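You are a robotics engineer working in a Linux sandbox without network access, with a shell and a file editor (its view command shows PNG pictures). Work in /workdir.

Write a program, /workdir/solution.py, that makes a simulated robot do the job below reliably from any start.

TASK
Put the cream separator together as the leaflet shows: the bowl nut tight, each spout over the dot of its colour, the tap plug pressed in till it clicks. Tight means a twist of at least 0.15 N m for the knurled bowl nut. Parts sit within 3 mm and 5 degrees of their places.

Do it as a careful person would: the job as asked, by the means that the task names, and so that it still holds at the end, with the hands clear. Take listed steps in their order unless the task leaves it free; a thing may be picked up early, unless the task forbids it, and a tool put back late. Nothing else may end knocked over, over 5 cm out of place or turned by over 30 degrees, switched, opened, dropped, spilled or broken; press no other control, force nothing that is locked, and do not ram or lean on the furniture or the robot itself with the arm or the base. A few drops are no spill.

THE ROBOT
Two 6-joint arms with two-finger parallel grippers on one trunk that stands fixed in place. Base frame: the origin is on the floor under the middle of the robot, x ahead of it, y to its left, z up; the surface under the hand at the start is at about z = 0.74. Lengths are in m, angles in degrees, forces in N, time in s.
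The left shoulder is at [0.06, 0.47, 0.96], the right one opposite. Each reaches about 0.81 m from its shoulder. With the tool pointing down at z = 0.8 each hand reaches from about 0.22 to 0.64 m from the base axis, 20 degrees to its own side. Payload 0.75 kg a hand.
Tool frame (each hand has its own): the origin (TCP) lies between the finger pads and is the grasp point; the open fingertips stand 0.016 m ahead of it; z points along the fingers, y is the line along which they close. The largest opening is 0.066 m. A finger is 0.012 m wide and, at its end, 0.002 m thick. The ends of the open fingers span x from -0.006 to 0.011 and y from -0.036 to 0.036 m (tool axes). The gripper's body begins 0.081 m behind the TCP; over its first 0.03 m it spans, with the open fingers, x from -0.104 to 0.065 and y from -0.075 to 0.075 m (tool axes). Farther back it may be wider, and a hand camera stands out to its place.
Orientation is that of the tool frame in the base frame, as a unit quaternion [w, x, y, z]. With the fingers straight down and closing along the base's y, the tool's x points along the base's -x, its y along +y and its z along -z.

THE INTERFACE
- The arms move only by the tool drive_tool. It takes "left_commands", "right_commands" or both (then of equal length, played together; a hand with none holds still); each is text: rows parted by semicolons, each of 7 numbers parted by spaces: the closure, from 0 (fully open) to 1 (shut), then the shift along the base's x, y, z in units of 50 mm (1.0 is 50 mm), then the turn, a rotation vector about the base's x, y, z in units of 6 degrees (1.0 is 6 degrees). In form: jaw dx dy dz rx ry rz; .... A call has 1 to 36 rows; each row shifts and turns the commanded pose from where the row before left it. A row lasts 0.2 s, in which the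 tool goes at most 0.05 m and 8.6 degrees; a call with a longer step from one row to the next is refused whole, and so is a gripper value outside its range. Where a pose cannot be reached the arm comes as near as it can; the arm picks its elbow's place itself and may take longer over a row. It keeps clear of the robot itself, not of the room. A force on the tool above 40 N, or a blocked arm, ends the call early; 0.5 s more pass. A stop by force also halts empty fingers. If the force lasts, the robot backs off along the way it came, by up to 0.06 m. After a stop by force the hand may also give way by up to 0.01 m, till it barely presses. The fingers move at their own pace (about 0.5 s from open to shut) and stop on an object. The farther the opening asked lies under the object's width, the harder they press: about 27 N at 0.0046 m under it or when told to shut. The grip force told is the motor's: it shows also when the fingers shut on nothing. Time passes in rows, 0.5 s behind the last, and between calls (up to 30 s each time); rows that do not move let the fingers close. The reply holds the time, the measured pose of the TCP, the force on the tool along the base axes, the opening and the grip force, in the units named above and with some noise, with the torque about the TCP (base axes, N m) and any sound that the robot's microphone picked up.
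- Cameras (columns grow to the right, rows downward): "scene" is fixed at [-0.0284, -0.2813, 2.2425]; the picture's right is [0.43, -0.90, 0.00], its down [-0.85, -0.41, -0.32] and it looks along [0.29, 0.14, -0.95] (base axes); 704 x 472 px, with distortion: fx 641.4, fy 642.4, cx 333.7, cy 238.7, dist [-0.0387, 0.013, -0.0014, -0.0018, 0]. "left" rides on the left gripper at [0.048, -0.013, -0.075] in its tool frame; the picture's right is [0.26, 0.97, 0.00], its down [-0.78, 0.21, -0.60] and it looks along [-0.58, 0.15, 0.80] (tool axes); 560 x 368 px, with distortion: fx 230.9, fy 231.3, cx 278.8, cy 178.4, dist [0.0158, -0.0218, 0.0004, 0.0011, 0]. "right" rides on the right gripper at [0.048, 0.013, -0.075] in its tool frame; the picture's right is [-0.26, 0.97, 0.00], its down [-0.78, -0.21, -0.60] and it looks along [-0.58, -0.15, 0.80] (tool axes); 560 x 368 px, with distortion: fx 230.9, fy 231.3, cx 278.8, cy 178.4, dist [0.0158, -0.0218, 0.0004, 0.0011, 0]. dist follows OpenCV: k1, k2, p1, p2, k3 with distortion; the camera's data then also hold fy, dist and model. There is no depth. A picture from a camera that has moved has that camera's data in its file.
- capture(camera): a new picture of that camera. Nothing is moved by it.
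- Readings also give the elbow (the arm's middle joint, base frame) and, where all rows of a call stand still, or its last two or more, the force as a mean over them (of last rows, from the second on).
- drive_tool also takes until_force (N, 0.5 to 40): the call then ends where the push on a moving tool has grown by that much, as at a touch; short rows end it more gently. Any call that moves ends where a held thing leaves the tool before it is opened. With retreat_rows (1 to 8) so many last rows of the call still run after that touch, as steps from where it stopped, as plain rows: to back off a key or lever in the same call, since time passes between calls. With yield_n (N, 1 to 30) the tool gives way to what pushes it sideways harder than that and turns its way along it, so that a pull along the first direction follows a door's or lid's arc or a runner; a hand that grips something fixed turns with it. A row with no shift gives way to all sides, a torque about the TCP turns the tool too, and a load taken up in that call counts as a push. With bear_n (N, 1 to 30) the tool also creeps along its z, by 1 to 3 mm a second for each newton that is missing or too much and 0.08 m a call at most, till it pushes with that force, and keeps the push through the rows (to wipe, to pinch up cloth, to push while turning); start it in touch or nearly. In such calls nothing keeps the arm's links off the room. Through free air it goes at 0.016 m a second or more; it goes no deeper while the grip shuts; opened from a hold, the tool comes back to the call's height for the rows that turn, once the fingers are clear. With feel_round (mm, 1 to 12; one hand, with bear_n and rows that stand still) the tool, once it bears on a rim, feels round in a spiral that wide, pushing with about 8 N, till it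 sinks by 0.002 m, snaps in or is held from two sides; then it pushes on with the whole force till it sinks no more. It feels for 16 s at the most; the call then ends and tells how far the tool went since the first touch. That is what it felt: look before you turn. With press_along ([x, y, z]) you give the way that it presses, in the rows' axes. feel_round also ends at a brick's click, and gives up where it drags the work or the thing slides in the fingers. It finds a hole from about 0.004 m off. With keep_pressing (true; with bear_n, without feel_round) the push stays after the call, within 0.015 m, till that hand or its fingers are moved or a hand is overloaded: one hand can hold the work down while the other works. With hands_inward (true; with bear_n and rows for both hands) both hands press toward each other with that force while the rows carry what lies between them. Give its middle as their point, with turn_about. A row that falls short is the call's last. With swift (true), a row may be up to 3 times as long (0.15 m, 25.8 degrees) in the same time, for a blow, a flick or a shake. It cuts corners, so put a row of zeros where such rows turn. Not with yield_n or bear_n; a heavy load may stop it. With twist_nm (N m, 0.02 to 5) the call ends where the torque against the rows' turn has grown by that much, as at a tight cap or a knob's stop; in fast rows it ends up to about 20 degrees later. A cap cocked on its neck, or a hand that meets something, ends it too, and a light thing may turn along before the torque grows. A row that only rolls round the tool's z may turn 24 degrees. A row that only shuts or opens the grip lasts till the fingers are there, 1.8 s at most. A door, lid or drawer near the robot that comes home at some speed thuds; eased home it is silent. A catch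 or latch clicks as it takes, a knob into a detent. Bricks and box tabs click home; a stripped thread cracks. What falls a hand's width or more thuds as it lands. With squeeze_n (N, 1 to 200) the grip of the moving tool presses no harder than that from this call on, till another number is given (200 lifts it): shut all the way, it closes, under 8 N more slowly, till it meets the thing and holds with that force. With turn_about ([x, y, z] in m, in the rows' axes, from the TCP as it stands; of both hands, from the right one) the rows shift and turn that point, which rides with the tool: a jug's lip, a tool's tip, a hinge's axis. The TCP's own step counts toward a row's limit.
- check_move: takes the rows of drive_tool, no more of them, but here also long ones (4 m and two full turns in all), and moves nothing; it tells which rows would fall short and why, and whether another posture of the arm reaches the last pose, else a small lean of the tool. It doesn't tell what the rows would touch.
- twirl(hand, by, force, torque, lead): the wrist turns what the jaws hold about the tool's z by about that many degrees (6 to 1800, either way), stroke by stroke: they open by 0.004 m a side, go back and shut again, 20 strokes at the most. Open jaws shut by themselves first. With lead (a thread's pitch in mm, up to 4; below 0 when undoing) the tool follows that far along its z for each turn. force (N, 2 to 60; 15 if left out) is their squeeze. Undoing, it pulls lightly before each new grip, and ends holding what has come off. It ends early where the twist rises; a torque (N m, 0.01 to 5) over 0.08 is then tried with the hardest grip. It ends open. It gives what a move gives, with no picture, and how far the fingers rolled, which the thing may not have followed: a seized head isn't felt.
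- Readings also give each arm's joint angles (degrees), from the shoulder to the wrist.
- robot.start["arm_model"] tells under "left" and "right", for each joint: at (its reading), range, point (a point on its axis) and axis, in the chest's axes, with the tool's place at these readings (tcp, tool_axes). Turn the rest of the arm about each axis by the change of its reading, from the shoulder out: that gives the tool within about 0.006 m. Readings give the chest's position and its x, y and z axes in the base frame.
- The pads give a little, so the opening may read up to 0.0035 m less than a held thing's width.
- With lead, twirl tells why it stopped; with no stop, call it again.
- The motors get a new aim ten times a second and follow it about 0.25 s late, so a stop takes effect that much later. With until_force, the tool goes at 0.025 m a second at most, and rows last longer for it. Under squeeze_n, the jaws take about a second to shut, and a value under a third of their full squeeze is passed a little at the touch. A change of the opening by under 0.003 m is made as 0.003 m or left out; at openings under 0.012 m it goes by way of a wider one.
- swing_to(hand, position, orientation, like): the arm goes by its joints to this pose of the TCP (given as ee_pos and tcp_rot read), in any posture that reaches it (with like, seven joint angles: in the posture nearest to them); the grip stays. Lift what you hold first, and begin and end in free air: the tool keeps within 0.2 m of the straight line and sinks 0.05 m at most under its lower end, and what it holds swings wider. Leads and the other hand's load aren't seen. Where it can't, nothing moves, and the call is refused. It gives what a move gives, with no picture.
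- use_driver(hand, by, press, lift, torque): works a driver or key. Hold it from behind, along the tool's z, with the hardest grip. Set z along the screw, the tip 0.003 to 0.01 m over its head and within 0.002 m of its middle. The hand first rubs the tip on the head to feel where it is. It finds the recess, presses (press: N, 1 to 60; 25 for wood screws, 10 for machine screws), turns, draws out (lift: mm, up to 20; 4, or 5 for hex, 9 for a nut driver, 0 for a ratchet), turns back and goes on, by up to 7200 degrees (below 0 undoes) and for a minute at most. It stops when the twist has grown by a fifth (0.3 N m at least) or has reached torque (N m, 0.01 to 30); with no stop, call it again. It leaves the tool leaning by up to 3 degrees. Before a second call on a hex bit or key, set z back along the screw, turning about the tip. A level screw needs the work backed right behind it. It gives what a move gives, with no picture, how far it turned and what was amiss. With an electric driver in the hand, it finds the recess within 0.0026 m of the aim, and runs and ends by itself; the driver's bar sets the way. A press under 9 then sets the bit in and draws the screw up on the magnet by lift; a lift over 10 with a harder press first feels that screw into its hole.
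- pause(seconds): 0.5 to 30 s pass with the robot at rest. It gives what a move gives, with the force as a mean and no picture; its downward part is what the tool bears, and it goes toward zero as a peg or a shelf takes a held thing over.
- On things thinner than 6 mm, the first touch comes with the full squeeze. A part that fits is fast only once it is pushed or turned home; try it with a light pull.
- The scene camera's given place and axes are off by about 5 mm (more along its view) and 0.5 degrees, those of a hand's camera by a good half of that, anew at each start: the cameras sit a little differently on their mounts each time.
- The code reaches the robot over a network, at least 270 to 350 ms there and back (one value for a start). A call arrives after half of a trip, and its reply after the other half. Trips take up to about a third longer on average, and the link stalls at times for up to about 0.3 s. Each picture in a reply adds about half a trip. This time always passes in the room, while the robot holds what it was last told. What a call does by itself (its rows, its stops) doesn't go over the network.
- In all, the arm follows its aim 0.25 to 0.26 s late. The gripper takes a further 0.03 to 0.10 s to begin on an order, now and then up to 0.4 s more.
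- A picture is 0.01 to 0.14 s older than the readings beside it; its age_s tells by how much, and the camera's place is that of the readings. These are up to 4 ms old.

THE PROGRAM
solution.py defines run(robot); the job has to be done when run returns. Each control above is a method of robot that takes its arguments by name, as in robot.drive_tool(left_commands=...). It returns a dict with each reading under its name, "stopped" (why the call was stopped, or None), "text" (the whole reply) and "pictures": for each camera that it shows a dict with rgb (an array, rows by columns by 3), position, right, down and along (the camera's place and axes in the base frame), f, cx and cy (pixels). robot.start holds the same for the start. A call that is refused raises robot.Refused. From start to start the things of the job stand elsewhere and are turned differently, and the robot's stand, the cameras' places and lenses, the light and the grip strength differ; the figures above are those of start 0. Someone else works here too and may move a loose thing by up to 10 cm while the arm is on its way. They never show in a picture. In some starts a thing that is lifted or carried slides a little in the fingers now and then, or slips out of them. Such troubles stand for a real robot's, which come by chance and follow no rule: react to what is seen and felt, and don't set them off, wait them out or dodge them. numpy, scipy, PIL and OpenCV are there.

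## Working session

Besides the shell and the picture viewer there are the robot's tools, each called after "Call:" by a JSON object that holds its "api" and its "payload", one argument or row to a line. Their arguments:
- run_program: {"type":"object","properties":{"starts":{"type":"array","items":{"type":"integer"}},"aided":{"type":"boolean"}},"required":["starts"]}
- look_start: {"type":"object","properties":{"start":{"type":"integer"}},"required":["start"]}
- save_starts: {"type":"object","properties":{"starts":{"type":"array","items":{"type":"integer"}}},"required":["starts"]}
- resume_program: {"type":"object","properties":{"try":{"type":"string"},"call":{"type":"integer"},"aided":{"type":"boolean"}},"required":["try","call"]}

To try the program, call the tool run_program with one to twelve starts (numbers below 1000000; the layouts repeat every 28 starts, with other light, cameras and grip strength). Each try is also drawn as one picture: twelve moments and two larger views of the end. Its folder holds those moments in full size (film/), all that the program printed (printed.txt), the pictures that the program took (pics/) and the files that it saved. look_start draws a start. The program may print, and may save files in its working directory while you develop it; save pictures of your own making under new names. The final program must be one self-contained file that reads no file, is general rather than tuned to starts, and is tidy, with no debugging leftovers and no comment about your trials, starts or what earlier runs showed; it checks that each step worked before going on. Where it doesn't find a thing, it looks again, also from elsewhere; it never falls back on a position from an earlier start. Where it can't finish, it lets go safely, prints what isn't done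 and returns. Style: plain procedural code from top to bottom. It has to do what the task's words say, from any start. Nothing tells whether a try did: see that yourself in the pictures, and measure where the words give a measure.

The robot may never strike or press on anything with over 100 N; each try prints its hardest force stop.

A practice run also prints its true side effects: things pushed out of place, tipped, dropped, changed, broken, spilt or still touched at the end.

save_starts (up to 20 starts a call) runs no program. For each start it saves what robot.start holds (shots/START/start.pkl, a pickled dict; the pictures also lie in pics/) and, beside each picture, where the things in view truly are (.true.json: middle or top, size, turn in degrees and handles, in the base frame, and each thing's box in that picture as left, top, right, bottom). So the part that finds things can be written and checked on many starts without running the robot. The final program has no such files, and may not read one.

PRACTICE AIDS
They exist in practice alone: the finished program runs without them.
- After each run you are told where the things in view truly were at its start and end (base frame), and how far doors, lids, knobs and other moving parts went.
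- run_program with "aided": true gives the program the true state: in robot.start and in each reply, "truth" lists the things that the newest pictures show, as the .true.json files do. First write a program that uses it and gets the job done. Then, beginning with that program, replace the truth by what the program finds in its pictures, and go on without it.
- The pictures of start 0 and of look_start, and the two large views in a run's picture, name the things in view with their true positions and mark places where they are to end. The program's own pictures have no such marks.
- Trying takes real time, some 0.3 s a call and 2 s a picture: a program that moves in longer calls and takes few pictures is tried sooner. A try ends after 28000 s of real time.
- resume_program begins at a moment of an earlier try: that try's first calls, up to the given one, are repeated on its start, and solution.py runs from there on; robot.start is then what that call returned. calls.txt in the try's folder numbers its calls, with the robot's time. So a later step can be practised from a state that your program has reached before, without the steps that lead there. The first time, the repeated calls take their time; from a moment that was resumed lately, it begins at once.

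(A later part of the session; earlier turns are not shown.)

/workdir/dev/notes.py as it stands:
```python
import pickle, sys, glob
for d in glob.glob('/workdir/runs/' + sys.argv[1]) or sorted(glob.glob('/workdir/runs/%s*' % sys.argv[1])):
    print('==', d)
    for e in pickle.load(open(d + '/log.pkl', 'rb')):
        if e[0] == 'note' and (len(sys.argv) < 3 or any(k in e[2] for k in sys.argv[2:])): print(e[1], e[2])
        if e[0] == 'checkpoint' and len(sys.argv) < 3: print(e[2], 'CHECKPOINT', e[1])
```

```bash
cd /workdir; cat src/i_survey.py src/l_check.py src/m_nut.py src/n_job.py src/z_run.py; cat dev/xmain.py dev/mk.sh dev/dbg.py dev/n.sh
```

```text
# ---------------------------------------------------------------- looking round

SURVEY = ((0.27, 0.13, -5), (0.39, 0.13, 0), (0.47, 0.15, 10), (0.5, 0.42, 0), (0.38, 0.42, 0), (0.27, 0.42, -5))
SEARCH_ORDER = ['stand', 'blue spout', 'yellow spout', 'ring', 'top disc', 'tank', 'chamber'] + DISCS + ['hood', 'base', 'float', 'nut', 'holder']


def coverage(view, spots):
    """Which places of a grid over the table lie well within a view."""
    points = carry(invert(camera_pose(view)), spots.reshape(-1, 3))
    shown = np.linalg.norm(points, axis=1) < 0.42
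    shown[shown] = uncovered(view, None, points[shown])
    return cv2.blur(shown.reshape(spots.shape[:2]).astype(np.float32), (3, 3)) ** 3


def search(name, views=()):
    """Looks for a thing from one place after another, each time where most shows of what is still unseen."""
    spots, views = table_grid(0.03, 0.01), list(views)
    chances = np.exp(-(np.linalg.norm(spots - pose_of(name)[:3, 3], axis=-1) / 0.13) ** 2) + 0.02
    for view in views:
        chances *= 1 - 0.8 * coverage(view, spots)
    lookouts = []
    for hand, x, y, azimuth in itertools.product(SIDE, (0.27, 0.38, 0.49, 0.58), (-0.05, 0.1, 0.25, 0.42), (-70, -10, 50)):
        for z in (1.0, 1.12):
            T = frame([x, y * SIDE[hand], z], leaning(azimuth * SIDE[hand] * DEG, 5 * DEG))
            q = readings_for(hand, T)
            if posture_cost(q) < 5 and arm_room(hand, [q])[0] > 0.03:
                lookouts.append((hand, T, coverage(blank_view(hand, q), spots)))
                break
    for _ in range(10):
        hand, T, shown = lookouts.pop(int(np.argmax([(chances * lookout[2]).sum() for lookout in lookouts])))
        make_way(hand, [T])
        ARMS[hand]['jaw'] = 0.0
        travel(hand, T)
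        views.append(photograph(hand))
        track_neighbours(views[-1])
        note('search', name, hand, T[:3, 3] / MM)  #dbg
        if find(views, name, 0.52, True):
            note('found', name, pose_of(name)[:3, 3] / MM)  #dbg
            return True
        chances *= 1 - 0.8 * shown
    return False


def find_dots(views):
    """Turns the stand's frame to where its two coloured dots show."""
    yaws, votes = np.arange(-180, 180, 0.25) * DEG, 0
    patch = np.array([[x, y, 0] for x in range(-9, 10, 2) for y in range(-9, 10, 2) if np.hypot(x, y) < 9.3]) * MM
    for view in witnesses(views, 'stand'):
        let_wander(view['hand'], view['q'])
        fit = fit_pose(view, 'stand')
        for name in DOTS if fit and fit['quality'] > 0.5 else ():
            points = np.concatenate([carry(fit['T'], (DOTS[name] + patch) @ about_z(yaw).T) for yaw in yaws])
            shares = pixel_values(tint_map(view, TINT[name]), project(view, points)).reshape(len(yaws), -1).mean(1)
            middles = carry(fit['T'], [about_z(yaw) @ DOTS[name] for yaw in yaws])
            votes += (shares * uncovered(view, 'stand', middles) * ~blocked('stand', fit['T'], middles)) ** 4
    demand(np.max(votes) > 0.3, 'the dots are nowhere to be seen')
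    note('dots', float(yaws[np.argmax(votes)] / DEG), float(np.max(votes)))  #dbg
    THINGS['stand']['T'] = THINGS['stand']['T'] @ frame(R=about_z(yaws[np.argmax(votes)]))


def find_all(views):
    """Finds first what is plain to see and then, where that leaves room, the rest."""
    for name in SEARCH_ORDER + ['plug']:
        believe(name, frame([0.43, 0, TABLE]), np.zeros(6), kind='disc' if name in DISCS else name)
        THINGS[name]['lost'] = True
    demand(find(views, 'stand', 0.45) or search('stand', views), 'the stand is nowhere to be seen')
    find_leaflet(views)
    for least, name in itertools.product((0.6, 0.5), SEARCH_ORDER):
        if not known(name):
            find(views, name, least)
            note('find', name, least, known(name), pose_of(name)[:3, 3] / MM)  #dbg


def survey():
    """Photographs the whole table with both hands and finds every part."""
    views = []
    for hand in ('right', 'left'):
        park(other_hand(hand))
        for x, y, tilt in SURVEY:
            travel(hand, frame([x, y * SIDE[hand], 1.0], leaning(0, tilt * DEG)))
            views.append(photograph(hand))
    learn_table_colour(views)
    find_all(views)
    for name in SEARCH_ORDER:
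        if not known(name) and name != 'holder':
            demand(search(name, views), 'the %s is nowhere to be seen' % name)
    find_dots(views)
    find_leaflet(views)
    note_rack()
    demand(find_plug(views) or search('plug', views), 'the plug is nowhere to be seen')


# ---------------------------------------------------------------- checking and setting right

def is_home(name):
    off, above, tilt, _ = misfit(name)
    limits = (2.3, 1.4, 2.3) if name == 'ring' else (2.8, 2, 3)
    return mounted(name) and (np.abs([off, above, tilt]) < limits).all()


def inspect(name, hands):
    """Measures a part that has been let go on the machine, from both sides where there is any doubt."""
    believe(name, invert(pose_of('stand')) @ seat_of(name), spread_of(1.5, 1.5, 1.5, 4 if name in DOTS else 0), 'stand')
    for spout in filter(mounted, DOTS):
        loosen(spout, spread_of(0.4, 0, 0, 3))
    seen = False
    for hand in hands:
        face_seat(hand, name)
        view = view_machine(hand, name)
        fit = track(view, name) or hunt(view, name, THINGS[name]['T'][:3, 3])
        seen = seen or fit is not None
        note('inspect', hand[0], name, fit and fit['quality'], view['fits'], misfit(name))  #dbg
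        if seen and is_home(name):
            break
    THINGS[name]['lost'] = not seen


def pipe_shows(fit):
    return fit is not None and len(fit['outlying']) > 14 and fit['outlying'].mean() > 0.5


def see_pipe(hand, name):
    """Measures a spout's turn in one picture, helped by its colour where it has swung far."""
    view, thing = view_machine(hand, name), THINGS[name]
    start = thing['T']
    loosen(name, spread_of(0, 0, 0, 3))
    swung, sureness = pipe_yaw(view, name, pose_of(name), 100)
    for yaw in [swung, 0] if sureness > 0.55 else [0]:
        thing['T'] = start @ frame(R=about_z(yaw))
        fit = fit_pose(view, name)
        note('pipe', hand[0], name, yaw / DEG, float(sureness), fit and (round(float(fit['quality']), 2), len(fit['outlying']), round(float(fit['outlying'].sum()), 1)))  #dbg
        if pipe_shows(fit) and accept(view, name, fit, 0.4):
            note('turned', name, misfit(name))  #dbg
            return True
    return False


def measure_spout(name):
    """How many degrees a spout is off its dot. It is looked at first from the side that it points to."""
    hands = sorted(SIDE, key=lambda hand: -SIDE[hand] * DOTS[name][1])
    for hand, reach in itertools.product(hands, (None, 0.03, 0.11)):
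        if reach:
            middle = carry(pose_of(name), [0.06, 0, 0.03])
            take_post(hand, middle, reach, lambda view: pipe_merit(view, name))
        if (reach or pipe_merit(blank_view(hand, ARMS[hand]['q'], ARMS[hand]['width']), name) > 4.7) and see_pipe(hand, name):
            return misfit(name)[3]
    raise RuntimeError('the pipe of the %s does not show' % name)


def orbit(hand, axis, grip, start, end, drop=0.0, pace=8 * DEG, **options):
    """Leads a grip round an upright axis from one angle to another."""
    parts = eased(int(abs(end - start) / pace) + 2)
    path = [readings_for(hand, axis @ frame(-part * drop * UP, about_z(start + part * (end - start))) @ grip) for part in parts]
    demand(all(q is not None for q in path), 'the arm cannot reach there')
    return follow(hand, path, **options)


def turn_spout(name):
    """Takes a spout's pipe loosely between the fingers and leads it toward its dot."""
    axis, turned, best = seat_of(name), misfit(name)[3] * DEG, (np.inf,)
    for hand, tilt, aside, step in itertools.product(SIDE, range(0, 81, 10), (0, -30, 30), (40 * DEG, 15 * DEG)):
        R = leaning(np.pi + aside * DEG, tilt * DEG)
        fork = frame(carry(SHAPES[name][1]['place'], 0.104 * UP) - R @ [PAD_X, 0, 8 * MM], R)
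        end = turned - np.clip(turned, -step, step)
        poses = [axis @ frame(R=about_z(yaw)) @ fork for yaw in np.linspace(turned, end, 3)]
        cost = visit_costs(hand, [name], poses, 0.005, 0.045).max() + abs(aside) / 20 + abs(end) / (10 * DEG)
        best = min(best, (cost, hand, fork, end), key=lambda choice: choice[0])
    demand(best[0] < np.inf, 'no hand reaches the pipe of the ' + name)
    _, hand, fork, end = best
    T = axis @ frame(R=about_z(turned)) @ fork
    note('turn spout', name, hand, turned / DEG, end / DEG, best[0])  #dbg
    ARMS[hand]['jaw'] = 1 - 0.045 / OPENING
    make_way(hand, [backed(T, 0.045), T, axis @ frame(R=about_z(end)) @ fork])
    travel(hand, backed(T, 0.045))
    see_pipe(hand, name)
    axis, turned = seat_of(name), misfit(name)[3] * DEG
    glide(hand, axis @ frame(R=about_z(turned)) @ fork, 0.008)
    set_jaw(hand, 0.022)
    reply = orbit(hand, axis, fork, turned, end - np.sign(turned) * 1.6 * DEG, pace=2 * DEG, free=False)
    demand(not reply['stopped'], reply['stopped'])
    set_jaw(hand, 0.045)
    THINGS[name]['T'] = THINGS[name]['T'] @ frame(R=about_z(end - turned))
    glide(hand, backed(tool_pose(hand), 0.045), 0.01)


def set_spouts():
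    """Turns the spouts that are on the machine over their dots, the lower one first."""
    for attempt in range(8):
        astray = [name for name in DOTS if mounted(name) and abs(measure_spout(name)) > 2.4 + 0.2 * attempt]
        if not astray:
            return
        turn_spout(astray[0])
    raise RuntimeError('a spout stays off its dot')


# ---------------------------------------------------------------- the nut

PITCH = 1.5 * MM
TWIST = 0.3
BOWL_GRIP = Grip(0, 43, 12, 66, 55, 66, (-85, -75, -65, -55, 55, 65, 75))
NUT_GRIP = Grip(0, 9.5, 11, 42, 28.4, 42, range(-50, 51, 10))


def nut_gap():
    """How far the nut still is over the hood."""
    return (invert(pose_of('hood')) @ pose_of('nut'))[2, 3] - SHAPES['hood'][0]['outline'][-1, 1]


def plan_strokes():
    """Grips for one hand to hold the bowl still and for the other to turn the nut far at a go."""
    best = {'merit': -np.inf}
    bowl, nut = pose_of('hood'), pose_of('hood') @ frame(68 * MM * UP)
    holds = [way @ grip_pose(BOWL_GRIP, tilt) for tilt in BOWL_GRIP.tilts for way in TURNS]
    for hand in SIDE:
        hold_costs = visit_costs(other_hand(hand), ['hood', 'nut'], [bowl @ hold for hold in holds], 0.01, OPENING)
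        able = [index for index in hold_costs.argsort()[:30] if hold_costs[index] < np.inf]
        for tilt in NUT_GRIP.tilts if able else ():
            grips = [way @ grip_pose(NUT_GRIP, tilt) for way in TURNS[::-1]]
            poses = [nut @ grip for grip in grips]
            room = apart(poses, hand_balls(NUT_GRIP.release * MM), [bowl @ holds[index] for index in able], hand_balls(OPENING))
            costs = np.where(room > 0, 2 * np.exp(-np.maximum(room, 0) / (5 * MM)), np.inf) + hold_costs[able]
            costs += visit_costs(hand, ['hood', 'nut'], poses, 0.01, NUT_GRIP.release * MM)[:, None]
            worst = costs
            for steps in range(1, 11):
                worst = np.maximum(worst, np.roll(costs, -steps, 0))
                first, hold = np.unravel_index(worst.argmin(), worst.shape)
                merit = np.log(steps) - 0.3 * worst.min() - abs(tilt - 5) / 80
                if merit > best['merit']:
                    joints = np.array([readings_for(hand, poses[(first + step) % len(poses)]) for step in range(steps + 1)])
                    if np.abs(np.diff(joints, axis=0)).max() < 40 * DEG:
                        best = {'merit': merit, 'hand': hand, 'grip': grips[first], 'stroke': steps * 15 * DEG, 'hold': holds[able[hold]]}
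                        best['tilt'] = tilt, BOWL_GRIP.tilts[able[hold] // 24], round(float(worst.min()), 1)  #dbg
    demand('hand' in best, 'the hands cannot reach it together')
    return best


def straddle_bowl(hand, hold):
    """Lays the fingers on the hood's cone, and returns the arm's posture there."""
    T = pose_of('hood') @ hold
    ARMS[hand]['jaw'] = 0.0
    make_way(hand, [backed(T, 0.06), T])
    travel(hand, backed(T, 0.06))
    watch(hand, 'nut')
    T = pose_of('hood') @ hold
    glide(hand, T, 0.008)
    settle(hand, T, pad_point(BOWL_GRIP), 1 * MM, 1.3 * MM)
    set_jaw(hand, BOWL_GRIP.width * MM)
    return ARMS[hand]['q']


def nut_axis():
    return seat_of('nut', misfit('nut')[1] + SEATS['nut'].home)


def stroke_nut(hand, grip, stroke):
    """Grips the nut, turns it on till the stroke ends or the twist rises, and goes back. Tells whether it rose."""
    axis, drop = nut_axis(), PITCH * stroke / (2 * np.pi)
    settle(hand, axis @ grip, pad_point(NUT_GRIP), 1.2 * MM, 1.3 * MM)
    set_jaw(hand, 0)
    demand(holds(hand, NUT_GRIP), 'the grip missed it')
    reply = orbit(hand, axis, grip, 0, -stroke, drop, 7 * DEG, free=False, twist_nm=TWIST)
    turned = wrap(difference(tool_pose(hand), axis @ grip)[5] + stroke / 2) - stroke / 2
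    note('stroke', turned / DEG, 'gap', nut_gap() / MM, 'torque', reply[hand + '_wrist_torque'][2], 'w', ARMS[hand]['width'] / MM, 'hold', ARMS[other_hand(hand)]['width'] / MM, ARMS[other_hand(hand)]['squeeze'], reply['stopped'], STATE['heard'])  #dbg
    relax(hand)
    set_jaw(hand, NUT_GRIP.release * MM)
    drop = min(-drop * turned / stroke, max(nut_gap(), 0))
    THINGS['nut']['T'] = shifted(THINGS['nut']['T'], -drop * UP)
    loosen('nut', spread_of(0.1, 0.5, 0.1))
    back = orbit(hand, axis, grip, turned, 0, drop)
    demand(not back['stopped'], back['stopped'])
    return bool(reply['stopped'])


def tighten():
    """One hand bears down on the bowl, which would spin, while the other runs the nut down till its twist rises."""
    plan = plan_strokes()
    hand, helper = plan['hand'], other_hand(plan['hand'])
    note('strokes', hand, plan['tilt'], plan['stroke'] / DEG, plan['merit'])  #dbg
    posture = straddle_bowl(helper, plan['hold'])
    bear = lambda force: press(helper, posture, carry(pose_of('hood'), 0.037 * UP), force, np.zeros(3))
    bear(8)
    ARMS[hand]['jaw'] = 1 - NUT_GRIP.opening * MM / OPENING
    travel(hand, backed(nut_axis() @ plan['grip'], 0.04))
    watch(hand, 'nut')
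    glide(hand, nut_axis() @ plan['grip'], 0.008)
    force, stops = 8, 0
    for count in range(int(12 * 2 * np.pi / plan['stroke'])):
        stops = stops + 1 if stroke_nut(hand, plan['grip'], plan['stroke']) else 0
        if count % 3 == 2 or nut_gap() < 1.5 * MM or stops:
            watch(helper, 'nut')
            note(truth_of('nut', 'hood'))  #dbg
        if stops > 1:
            break
        if nut_gap() < 1 * MM and not stops:
            force = min(max(force + 2 * plan['stroke'], 16), 28)
            bear(force)
    glide(hand, backed(tool_pose(hand), 0.045), 0.01)
    watch(hand, 'nut')
    park(hand)
    relax(helper)
    set_jaw(helper, OPENING)
    glide(helper, backed(tool_pose(helper), 0.06), 0.01)
    watch(helper, 'nut')
    demand(nut_gap() < 1 * MM, 'it does not run down')
    demand(stops > 1, 'its twist does not rise')


# ---------------------------------------------------------------- the job

def find_missing():
    for name in missing():
        demand(search(name), 'the %s is nowhere to be seen' % name)


def fit_part(name):
    """One try at bringing a part home from where it is."""
    if THINGS[name]['parent'] == 'stand':
        inspect(name, SIDE)
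        if is_home(name) and name != 'plug':
            return
    find_missing()
    if not mounted(name):
        bring_within_reach(name)
    plans = picking(name, homing(name), pose_of(name))
    demand(plans, 'no hand can bring it home')
    plan = plans[0]
    note('plan', name, plan['hand'], int(plan['tilt']), plan['cost'])  #dbg
    take(name, plan)
    STATE['heard'] = ''
    put(name, plan)
    if name == 'plug':
        press_plug(plan['hand'])
    let_go(name, 'stand')
    inspect(name, (other_hand(plan['hand']), plan['hand']))
    demand(is_home(name), 'it does not sit right')
    if name == 'hood':
        for inner in DISCS + ['top disc', 'ring']:
            if mounted(inner):
                del THINGS[inner]


def lay_out_plug():
    """The cups will be in the way later, so a plug that lies badly is moved before they go on."""
    find_missing()
    bring_within_reach('plug')


def draw_back(hand):
    """Opens an empty hand a little and takes it out of any tight place."""
    if arm_room(hand, [ARMS[hand]['q']])[0] < 15 * MM or ARMS[hand]['jaw'] == 1:
        set_jaw(hand, max(ARMS[hand]['width'] + 0.012, 0.02))
        T = tool_pose(hand)
        ways = [line(hand, goal, 0.008) for goal in (backed(T, 0.06), shifted(T, 0.06 * UP))]
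        move(hand, max(filter(None, ways), key=lambda way: np.minimum(arm_room(hand, way), 10 * MM).mean(), default=None))


def free_hands():
    """Empties the hands after a try that went wrong."""
    for hand in SIDE:
        relax(hand)
    for hand in sorted(SIDE, key=lambda hand: -tool_pose(hand)[2, 3]):
        name = held_by(hand)
        if name and holds(hand, THINGS[name]['grip']):
            put_back(name)
            continue
        if name:
            over_machine = np.linalg.norm((pose_of(name) - pose_of('stand'))[:2, 3]) < 0.04
            adopt(name, 'stand' if over_machine else None)
            THINGS[name]['lost'] = True
        draw_back(hand)


def persist(step, *names):
    """Does a step; where that goes wrong, it frees the hands and tries again."""
    for attempt in range(6):
        try:
            if attempt:
                free_hands()
            return step(*names)
        except Exception as error:
            trouble = error
            import traceback; note('TROUBLE', step.__name__, names, str(error), '' if isinstance(error, RuntimeError) else traceback.format_exc()); print(step.__name__, *names, error)  #dbg
            photograph('left'); photograph('right')  #dbg
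    raise trouble


def steps():
    """The job in the leaflet's order: what each step is to achieve, the step and its part."""
    for name in SEATS:
        if name == 'blue spout':
            yield 'bring the plug within reach', lay_out_plug, ()
        yield 'fit the ' + name, fit_part, (name,)
        if name == 'nut':
            yield 'tighten the nut', tighten, ()
        if name in ('blue spout', 'yellow spout', 'chamber', 'tank', 'plug'):
            yield 'set the spouts over their dots', set_spouts, ()


def run(robot):
    start_up(robot)
    to_do = [('find the parts', survey, ())] + list(steps())
    try:
        while to_do:
            _, step, names = to_do[0]
            persist(step, *names)
            to_do.pop(0)
    except Exception as trouble:
        print('Stopped: %s. Not done: %s.' % (trouble, ', '.join(dict.fromkeys(aim for aim, _, _ in to_do))))
    for clear_away, arguments in (free_hands, ()), (park, ('right',)), (park, ('left',)):
        try:
            clear_away(*arguments)
        except Exception as trouble:
            print('The hands may not be clear: %s.' % trouble)
def run(robot):
    robot = Counted(robot)
    try:
        if RESUME:
            load_checkpoint(robot, *RESUME)
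        else:
            start_up(robot)
            survey()
            checkpoint('survey')
        for name in list(SEATS):
            if name not in PARTS: del SEATS[name]
        todo = list(steps())
        if RESUME and RESUME[1] != 'survey':
            todo = todo[int(RESUME[1].split()[0]) + 1:]
        first = len(list(steps())) - len(todo)
        for index, (aim, step, names) in enumerate(todo, first):
            persist(step, *names)
            note('DONE', aim, truth_of(*TRUTH.get(names[0], names)) if names else '')
            checkpoint('%d %s' % (index, aim))
            save_log()
    except Exception as e:
        import traceback; note('CRASH', traceback.format_exc()); print(traceback.format_exc()[-300:])
    try:
        free_hands(); park('right'); park('left')
    except Exception as e:
        import traceback; note('CRASH', traceback.format_exc()); print(traceback.format_exc()[-300:])
    save_log()
TRUTH = {'blue spout': ['skim'], 'yellow spout': ['spout'], 'chamber': ['chamber', 'spout'], 'tank': ['tank', 'spout'], 'plug': ['plug', 'tank'], 'top disc': ['brass']}
#!/bin/bash
# mk.sh "python expr for PARTS" ["RESUME tuple"] : dev build
cd /workdir; (sed '/^def run(robot)/,$d' src/z_run.py; echo "PARTS = $1"; echo "RESUME = ${2:-None}"; cat dev/xmain.py) > tmp/main.py; dev/build.sh tmp/main.py
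import pickle, time, copy
np.set_printoptions(precision=4, suppress=True, linewidth=200)
LOG = []
CALLS = [0]
def record(*entry): LOG.append(entry)
def snapshot(): return copy.deepcopy((ARMS, THINGS, {k: (v.astype(np.float32) if k == 'P' else v) for k, v in STATE.items() if k not in ('robot', 'reply', 'views')}))
def record_picture(hand, picture, truth=None): LOG.append(('picture', hand, picture, snapshot(), truth, CALLS[0]))
def save_log():
    import copyreg, types
    copyreg.pickle(Grip, lambda g: (types.SimpleNamespace, (), dict(g._asdict())))
    try: pickle.dump(LOG, open('log.pkl', 'wb'))
    except Exception as e: print('log not saved', e)
def note(*words):
    text = ' '.join(('%.2f' % w if isinstance(w, float) else str(np.round(w, 1)) if isinstance(w, np.ndarray) else str(w)) for w in words)
    LOG.append(('note', CALLS[0], text, time.time(), STATE.get('reply', {}).get('time')))
def checkpoint(label): LOG.append(('checkpoint', label, CALLS[0], copy.deepcopy((ARMS, THINGS, {k: v for k, v in STATE.items() if k not in ('robot', 'reply', 'views')}))))
class Counted:
    def __init__(self, robot): self.robot = robot
    def __getattr__(self, name):
        f = getattr(self.robot, name)
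        if name in ('start', 'Refused'): return f
        def call(**k):
            CALLS[0] += 1
            return f(**k)
        return call
def load_checkpoint(robot, run, label):
    import glob
    e = [e for e in pickle.load(open(glob.glob('/workdir/runs/%s*' % run)[0] + '/log.pkl', 'rb')) if e[0] == 'checkpoint' and e[1] == label][-1]
    a, t, s = e[3]; ARMS.update(a); THINGS.update(t); STATE.update(s); STATE['robot'] = robot; CALLS[0] = e[2]
def truth_of(*names):
    e = [e for e in LOG if e[0] == 'picture'][-1][4] or []
    return [(t['name'][:10], t['centre'][:2], t['foot_top_z'], t['yaw'], t['tilt']) for t in (e['things'] if isinstance(e, dict) else e) if any(n in t['name'] for n in names)]
#!/bin/bash
# n.sh RUN [from_call to_call] : notes without the survey
python /workdir/dev/notes.py $1 | grep -v '^[0-9]* find ' | awk -v a=${2:-0} -v b=${3:-99999} '$1=="=="||($1>=a&&$1<=b)' | sed 's/np.float64//g; s/  */ /g; s/\[ /[/g' | cut -c1-${W:-190}
```

```bash
cd /workdir; W=170 dev/n.sh 021_start3 | head -120; ls runs/021_start3 runs/021_start3/film | head -40
```

```text
== /workdir/runs/021_start3
26 leaflet 0.48 [225.2 366. 0. ]
26 dots 0.50 3.00
26 leaflet 0.73 [212.4 373.4 -0. ]
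26 plug score 0.90 [352.5 -37.5 756.7] [-0.9 0.5 0.1]
26 CHECKPOINT survey
26 DONE bring the plug within reach 
26 CHECKPOINT 0 bring the plug within reach
26 plan blue spout right 20 0.71
28 take look blue spout 0.68 [0. -0.3 0. 0. -0. 0.1]
30 take look blue spout 0.68 [0.3 -0.1 0.1 -0. -0.1 -0. ]
32 closed [0.2 -1.1 0. ] after [-0.3 -0.3 0.7] width 5.60 32.10
34 sight blue spout 0.74 moved [0.9 0.3 -0.2 0.2 -0. 1.4] [0.7] w 5.60
37 sight blue spout 0.72 moved [0. 0.5 0.1 -0.3 -0. 0.6] [None] w 5.60
37 post left 10 2
39 watch l blue spout 0.75 [0.59] [1.5 106.3 0.9 -0.4] [0.5 107.3 0.9 -0.9]
42 sight blue spout 0.65 moved [0.4 0.5 -0.1 -0.3 -0.1 0.4] [None] w 5.60
43 watch l blue spout 0.52 [0.58] [1. 10.6 0.4 -0.3] [0.8 10.2 0.5 1.1]
44 down to 4.00 [0. -0.2 3.4] [2.4, 1.8, 3.7]
45 down to 1.50 [-0.3 -0.2 2.2] [1.8, 2.0, 3.9]
46 watch l blue spout 0.61 [0.67] [0.4 2.2 0.1 0.1] [1. 2.4 0.1 1. ]
49 inspect l blue spout 0.62 [0.67] [0.8 1.1 0.6 0.5]
49 DONE fit the blue spout [('skim milk ', [0.386, -0.075], [0.829, 0.887], 126.0, 0)]
49 CHECKPOINT 1 fit the blue spout
50 pipe l blue spout 0.00 0.76 (0.64, 38, 25.4)
50 turned blue spout [0.8 1.2 0.6 1.5]
50 DONE set the spouts over their dots 
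50 CHECKPOINT 2 set the spouts over their dots
50 plan yellow spout right 15 0.92
52 take look yellow spout None [0. 0. 0. 0. 0. 0.]
52 TROUBLE fit_part ('yellow spout',) a part is no longer where it was 
59 search yellow spout right [270. -420. 1000.]
59 found yellow spout [302.5 -373. 740.8]
59 plan yellow spout right 20 0.88
62 take look yellow spout 0.82 [-2.3 -1.4 -0.5 -0.2 0.8 0.6]
64 take look yellow spout 0.84 [0.1 0.2 0. -0. 0.1 4.1]
68 closed [0. -0.2 -0. ] after [1.2 -1.2 -0. ] width 5.60 31.80
70 sight yellow spout 0.78 moved [-2.7 0. 0.6 -0. -0.4 0.6] [None, None] w 5.60
72 sight yellow spout 0.83 moved [0. -0. -0.1 0. 0. -0. ] [None, 0.76] w 5.60
72 post left 8 8
74 watch l yellow spout 0.63 [0.53, 0.57] [2.9 55.4 0.3 0.1] [2.8 54.9 0.4 -0.4]
77 sight yellow spout 0.80 moved [-0. 0. 0. -0.1 0.1 -0. ] [None, None] w 5.60
78 watch l yellow spout 0.65 [0.6, 0.63] [1.1 10.8 0.1 -0.1] [0.5 11.5 0.1 -2.1]
79 down to 4.00 [1.1 -0.2 4.5] [1.8, 2.3, 4.1]
80 down to 1.50 [0.8 -0.7 1.8] [2.4, 0.9, 4.9]
81 watch l yellow spout 0.69 [0.64, 0.63] [1.1 1.8 0.3 -0.1] [0.3 1.4 0.3 -2.5]
83 watch l yellow spout 0.66 [0.6, 0.51] [1.3 9.6 0.2 0. ] [0.9 10.5 0. 0. ]
84 down to 4.00 [-0.2 0.9 6.3] [3.6, 2.0, 3.7]
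85 down to 1.50 [0.4 -0.2 3.2] [2.1, 2.8, 4.0]
86 watch l yellow spout 0.71 [0.65, 0.51] [0.5 3.2 0.3 -0. ] [0.2 2.9 0.6 -0.8]
89 inspect l yellow spout 0.71 [None, 0.62] [0.2 1.5 0.3 -1.3]
89 DONE fit the yellow spout [('skim milk ', [0.384, -0.076], [0.829, 0.887], 130.0, 0), ('cream spou', [0.386, -0.127], [0.879, 0.921], -127.0, 0)]
89 CHECKPOINT 3 fit the yellow spout
89 post left 2 11
91 pipe l blue spout 0.00 0.74 (0.62, 58, 28.4)
91 pipe l blue spout 0.00 0.74 (0.62, 58, 28.4)
92 pipe l blue spout 0.00 0.74 (0.6, 58, 27.6)
92 pipe l blue spout 0.00 0.74 (0.6, 58, 27.6)
92 post right 3 1
95 pipe r blue spout -4.00 0.81 (0.7, 36, 25.7)
95 turned blue spout [1.4 0.6 0.6 4.1]
96 pipe r yellow spout -4.00 0.75 (0.58, 53, 39.2)
96 turned yellow spout [0.2 1.2 0.2 -1.4]
96 turn spout blue spout left 3.96 0.00 0.28
99 pipe l blue spout 2.00 0.77 (0.57, 72, 32.7)
99 pipe l blue spout 0.00 0.77 (0.57, 72, 35.2)
105 pipe l blue spout 2.00 0.77 (0.53, 72, 31.9)
105 pipe l blue spout 0.00 0.77 (0.53, 72, 30.8)
105 post left 2 14
107 pipe l blue spout 0.00 0.76 (0.55, 58, 32.2)
107 turned blue spout [1.3 0.5 0.5 0.2]
107 post right 8 9
109 pipe r yellow spout -4.00 0.80 (0.66, 53, 37.3)
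109 turned yellow spout [0.3 1. 0.2 -4.9]
109 turn spout yellow spout right -4.89 0.00 0.13
111 pipe r yellow spout 0.00 0.78 (0.66, 72, 49.0)
111 turned yellow spout [0.4 0.9 0.2 -5. ]
117 pipe l blue spout 2.00 0.75 (0.56, 58, 29.7)
117 turned blue spout [1. 0.3 0.4 1.6]
118 pipe r yellow spout 0.00 0.76 (0.7, 72, 47.3)
118 turned yellow spout [0.4 0.9 0.2 0.7]
118 DONE set the spouts over their dots 
118 CHECKPOINT 4 set the spouts over their dots
118 plan chamber right 25 0.45
120 take look chamber 0.71 [-0. -0.3 0. -0.1 -0. 0. ]
122 take look chamber 0.73 [-0.1 0.2 -0. -0. 0. -0. ]
125 closed [-0.4 -0.5 -0.3] after [-0.8 -0.7 -0.2] width 5.60 31.70
127 sight chamber 0.75 moved [-2.8 -0.4 0.1 0.5 -0.1 -0.8] [None, None, None] w 5.60
130 sight chamber 0.76 moved [-0. 0.1 -0.2 0.1 0. -0. ] [None, None, 0.84] w 5.60
130 post left 10 2
132 watch l chamber 0.56 [None, 0.49, 0.64] [0.8 30. 0.1 0. ] [0.8 30.5 0.1 0. ]
134 sight chamber 0.74 moved [0. -0.3 0.1 -0.1 0.1 -0.5] [None, 0.7, 0.76] w 5.60
135 watch l chamber 0.62 [None, 0.64, 0.68] [0.4 11.3 0.2 0. ] [0.4 11.1 0.2 0. ]
136 down to 4.00 [1.2 -0.2 3.5] [-2.4, -0.4, 2.0]
137 down to 1.50 [0.5 -0.6 1.4] [1.7, 0.9, 3.6]
138 watch l chamber 0.56 [None, 0.74, 0.64] [0.8 1.4 0.1 0. ] [0.5 1. 0.3 0. ]
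141 inspect l chamber 0.58 [None, 0.71, 0.88] [0.6 0.5 0.2 0. ]
141 DONE fit the chamber [('skim milk ', [0.376, -0.088], [0.829, 0.887], 156.0, 0), ('cream spou', [0.403, -0.133], [0.879, 0.921], -94.0, 0), ('float cham', [0.405, -0.
141 CHECKPOINT 5 fit the chamber
141 post left 7 5
144 pipe l blue spout 28.00 0.76 (0.61, 61, 35.0)
144 turned blue spout [1.3 0.3 0.4 30.8]
144 post right 7 13
146 pipe r yellow spout 30.00 0.81 (0.77, 50, 33.5)
146 turned yellow spout [0.5 0.7 0.3 31.3]
146 turn spout blue spout left 30.63 0.00 0.34
148 pipe l blue spout 0.00 0.71 (0.61, 72, 40.9)
148 turned blue spout [1.4 0.3 0.4 30.7]
154 pipe l blue spout 2.00 0.76 (0.49, 72, 38.5)
154 turned blue spout [1.3 0.2 0.4 1.5]
155 pipe r yellow spout -28.00 0.79 (0.63, 53, 32.1)
155 turned yellow spout [0.4 0.7 0.3 3.2]
155 turn spout yellow spout right 3.21 0.00 0.14
157 pipe r yellow spout 0.00 0.79 (0.65, 74, 49.8)
157 turned yellow spout [0.4 0.7 0.3 3. ]
163 pipe l blue spout 0.00 0.73 (0.58, 72, 35.6)
163 pipe l blue spout 0.00 0.73 (0.58, 72, 35.6)
163 post left 1 11
165 pipe l blue spout 0.00 0.74 (0.58, 61, 26.7)
165 pipe l blue spout 0.00 0.74 (0.58, 61, 26.7)
runs/021_start3:
calls.txt
film
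film.png
log.pkl
pics
printed.txt
solution.py

runs/021_start3/film:
00_0s.png
01_19s.png
02_45s.png
03_100s.png
04_121s.png
05_159s.png
06_199s.png
07_237s.png
08_282s.png
09_332s.png
10_412s.png
11_477s.png
```

```bash
cd /workdir; W=170 dev/n.sh 021_start3 165 9999 | head -90; cat runs/021_start3/printed.txt | cut -c1-300 | tail -20
```

```text
== /workdir/runs/021_start3
165 pipe l blue spout 0.00 0.74 (0.58, 61, 26.7)
165 pipe l blue spout 0.00 0.74 (0.58, 61, 26.7)
166 pipe l blue spout 0.00 0.74 (0.59, 59, 26.7)
166 pipe l blue spout 0.00 0.74 (0.59, 59, 26.7)
166 post right 3 1
168 pipe r blue spout -6.00 0.79 (0.73, 38, 24.9)
168 turned blue spout [1.1 0.2 0.4 0.5]
169 pipe r yellow spout -6.00 0.79 (0.81, 58, 43.6)
169 turned yellow spout [0.4 0.7 0.3 -4.1]
169 turn spout yellow spout right -4.10 0.00 0.13
171 pipe r yellow spout 0.00 0.74 (0.64, 72, 45.9)
171 turned yellow spout [0.4 0.7 0.3 -4. ]
177 pipe l blue spout 34.00 0.78 (0.61, 53, 27.1)
177 turned blue spout [1. 0.2 0.4 34.2]
178 pipe r yellow spout 0.00 0.07 (0.25, 72, 5.2)
178 post right 1 12
180 pipe r yellow spout 0.00 0.43 (0.28, 55, 6.1)
181 pipe r yellow spout 0.00 0.43 (0.34, 50, 11.3)
181 post left 7 2
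183 pipe l yellow spout 0.00 0.16 (0.37, 31, 7.6)
184 pipe l yellow spout 0.00 0.14 (0.37, 31, 7.4)
184 TROUBLE set_spouts () the pipe of the yellow spout does not show 
188 post left 7 11
190 pipe l blue spout 2.00 0.76 (0.66, 61, 37.8)
190 turned blue spout [0.8 0.2 0.4 34.1]
191 pipe r yellow spout 0.00 0.38 (0.38, 50, 14.3)
192 pipe r yellow spout 0.00 0.38 (0.36, 50, 13.1)
193 pipe r yellow spout 0.00 0.38 (0.37, 50, 13.6)
193 post left 7 2
195 pipe l yellow spout 0.00 0.15 (0.34, 31, 6.1)
196 pipe l yellow spout 0.00 0.19 (0.36, 28, 7.5)
196 TROUBLE set_spouts () the pipe of the yellow spout does not show 
200 post left 7 11
202 pipe l blue spout 2.00 0.76 (0.66, 61, 33.4)
202 turned blue spout [0.8 0.1 0.4 34.1]
203 pipe r yellow spout 0.00 0.38 (0.39, 50, 16.2)
204 pipe r yellow spout 0.00 0.42 (0.32, 50, 9.2)
205 pipe r yellow spout 0.00 0.40 (0.33, 50, 11.4)
205 post left 7 4
207 pipe l yellow spout 0.00 0.10 (0.37, 36, 7.0)
208 pipe l yellow spout 0.00 0.10 (0.38, 36, 7.2)
208 TROUBLE set_spouts () the pipe of the yellow spout does not show 
212 post left 7 11
214 pipe l blue spout 0.00 0.76 (0.66, 61, 35.3)
214 turned blue spout [0.7 0.1 0.4 34.3]
215 pipe r yellow spout 0.00 0.43 (0.36, 51, 13.5)
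216 pipe r yellow spout 0.00 0.43 (0.38, 51, 14.8)
217 pipe r yellow spout 0.00 0.43 (0.38, 51, 13.5)
217 post left 7 4
219 pipe l yellow spout 0.00 0.06 (0.4, 35, 7.6)
220 pipe l yellow spout 0.00 0.11 (0.4, 35, 8.5)
220 TROUBLE set_spouts () the pipe of the yellow spout does not show 
224 post left 7 11
226 pipe l blue spout 0.00 0.78 (0.65, 61, 34.7)
226 turned blue spout [0.6 0. 0.3 34. ]
227 pipe r yellow spout 0.00 0.39 (0.34, 50, 11.3)
228 pipe r yellow spout 0.00 0.39 (0.34, 50, 10.8)
229 pipe r yellow spout 0.00 0.38 (0.4, 31, 10.5)
229 post left 7 4
231 pipe l yellow spout 0.00 0.15 (0.4, 28, 6.5)
232 pipe l yellow spout 0.00 0.10 (0.36, 28, 6.1)
232 TROUBLE set_spouts () the pipe of the yellow spout does not show 
236 post left 7 11
238 pipe l blue spout 0.00 0.78 (0.64, 61, 31.6)
238 turned blue spout [0.5 0. 0.3 34.4]
239 pipe r yellow spout 0.00 0.44 (0.42, 34, 12.1)
240 pipe r yellow spout 0.00 0.43 (0.41, 31, 10.7)
241 pipe r yellow spout 0.00 0.44 (0.42, 32, 11.0)
241 post left 7 4
243 pipe l yellow spout 0.00 0.09 (0.39, 64, 23.4)
244 pipe l yellow spout 0.00 0.11 (0.37, 65, 21.6)
244 TROUBLE set_spouts () the pipe of the yellow spout does not show 
246 CRASH Traceback (most recent call last):
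fit_part yellow spout a part is no longer where it was
set_spouts the pipe of the yellow spout does not show
set_spouts the pipe of the yellow spout does not show
set_spouts the pipe of the yellow spout does not show
set_spouts the pipe of the yellow spout does not show
set_spouts the pipe of the yellow spout does not show
set_spouts the pipe of the yellow spout does not show
s(measure_spout(name)) > 2.4 + 0.2 * attempt]
                                                             ~~~~~~~~~~~~~^^^^^^
  File "solution.py", line 1960, in measure_spout
    raise RuntimeError('the pipe of the %s does not show' % name)
RuntimeError: the pipe of the yellow spout does not show
```

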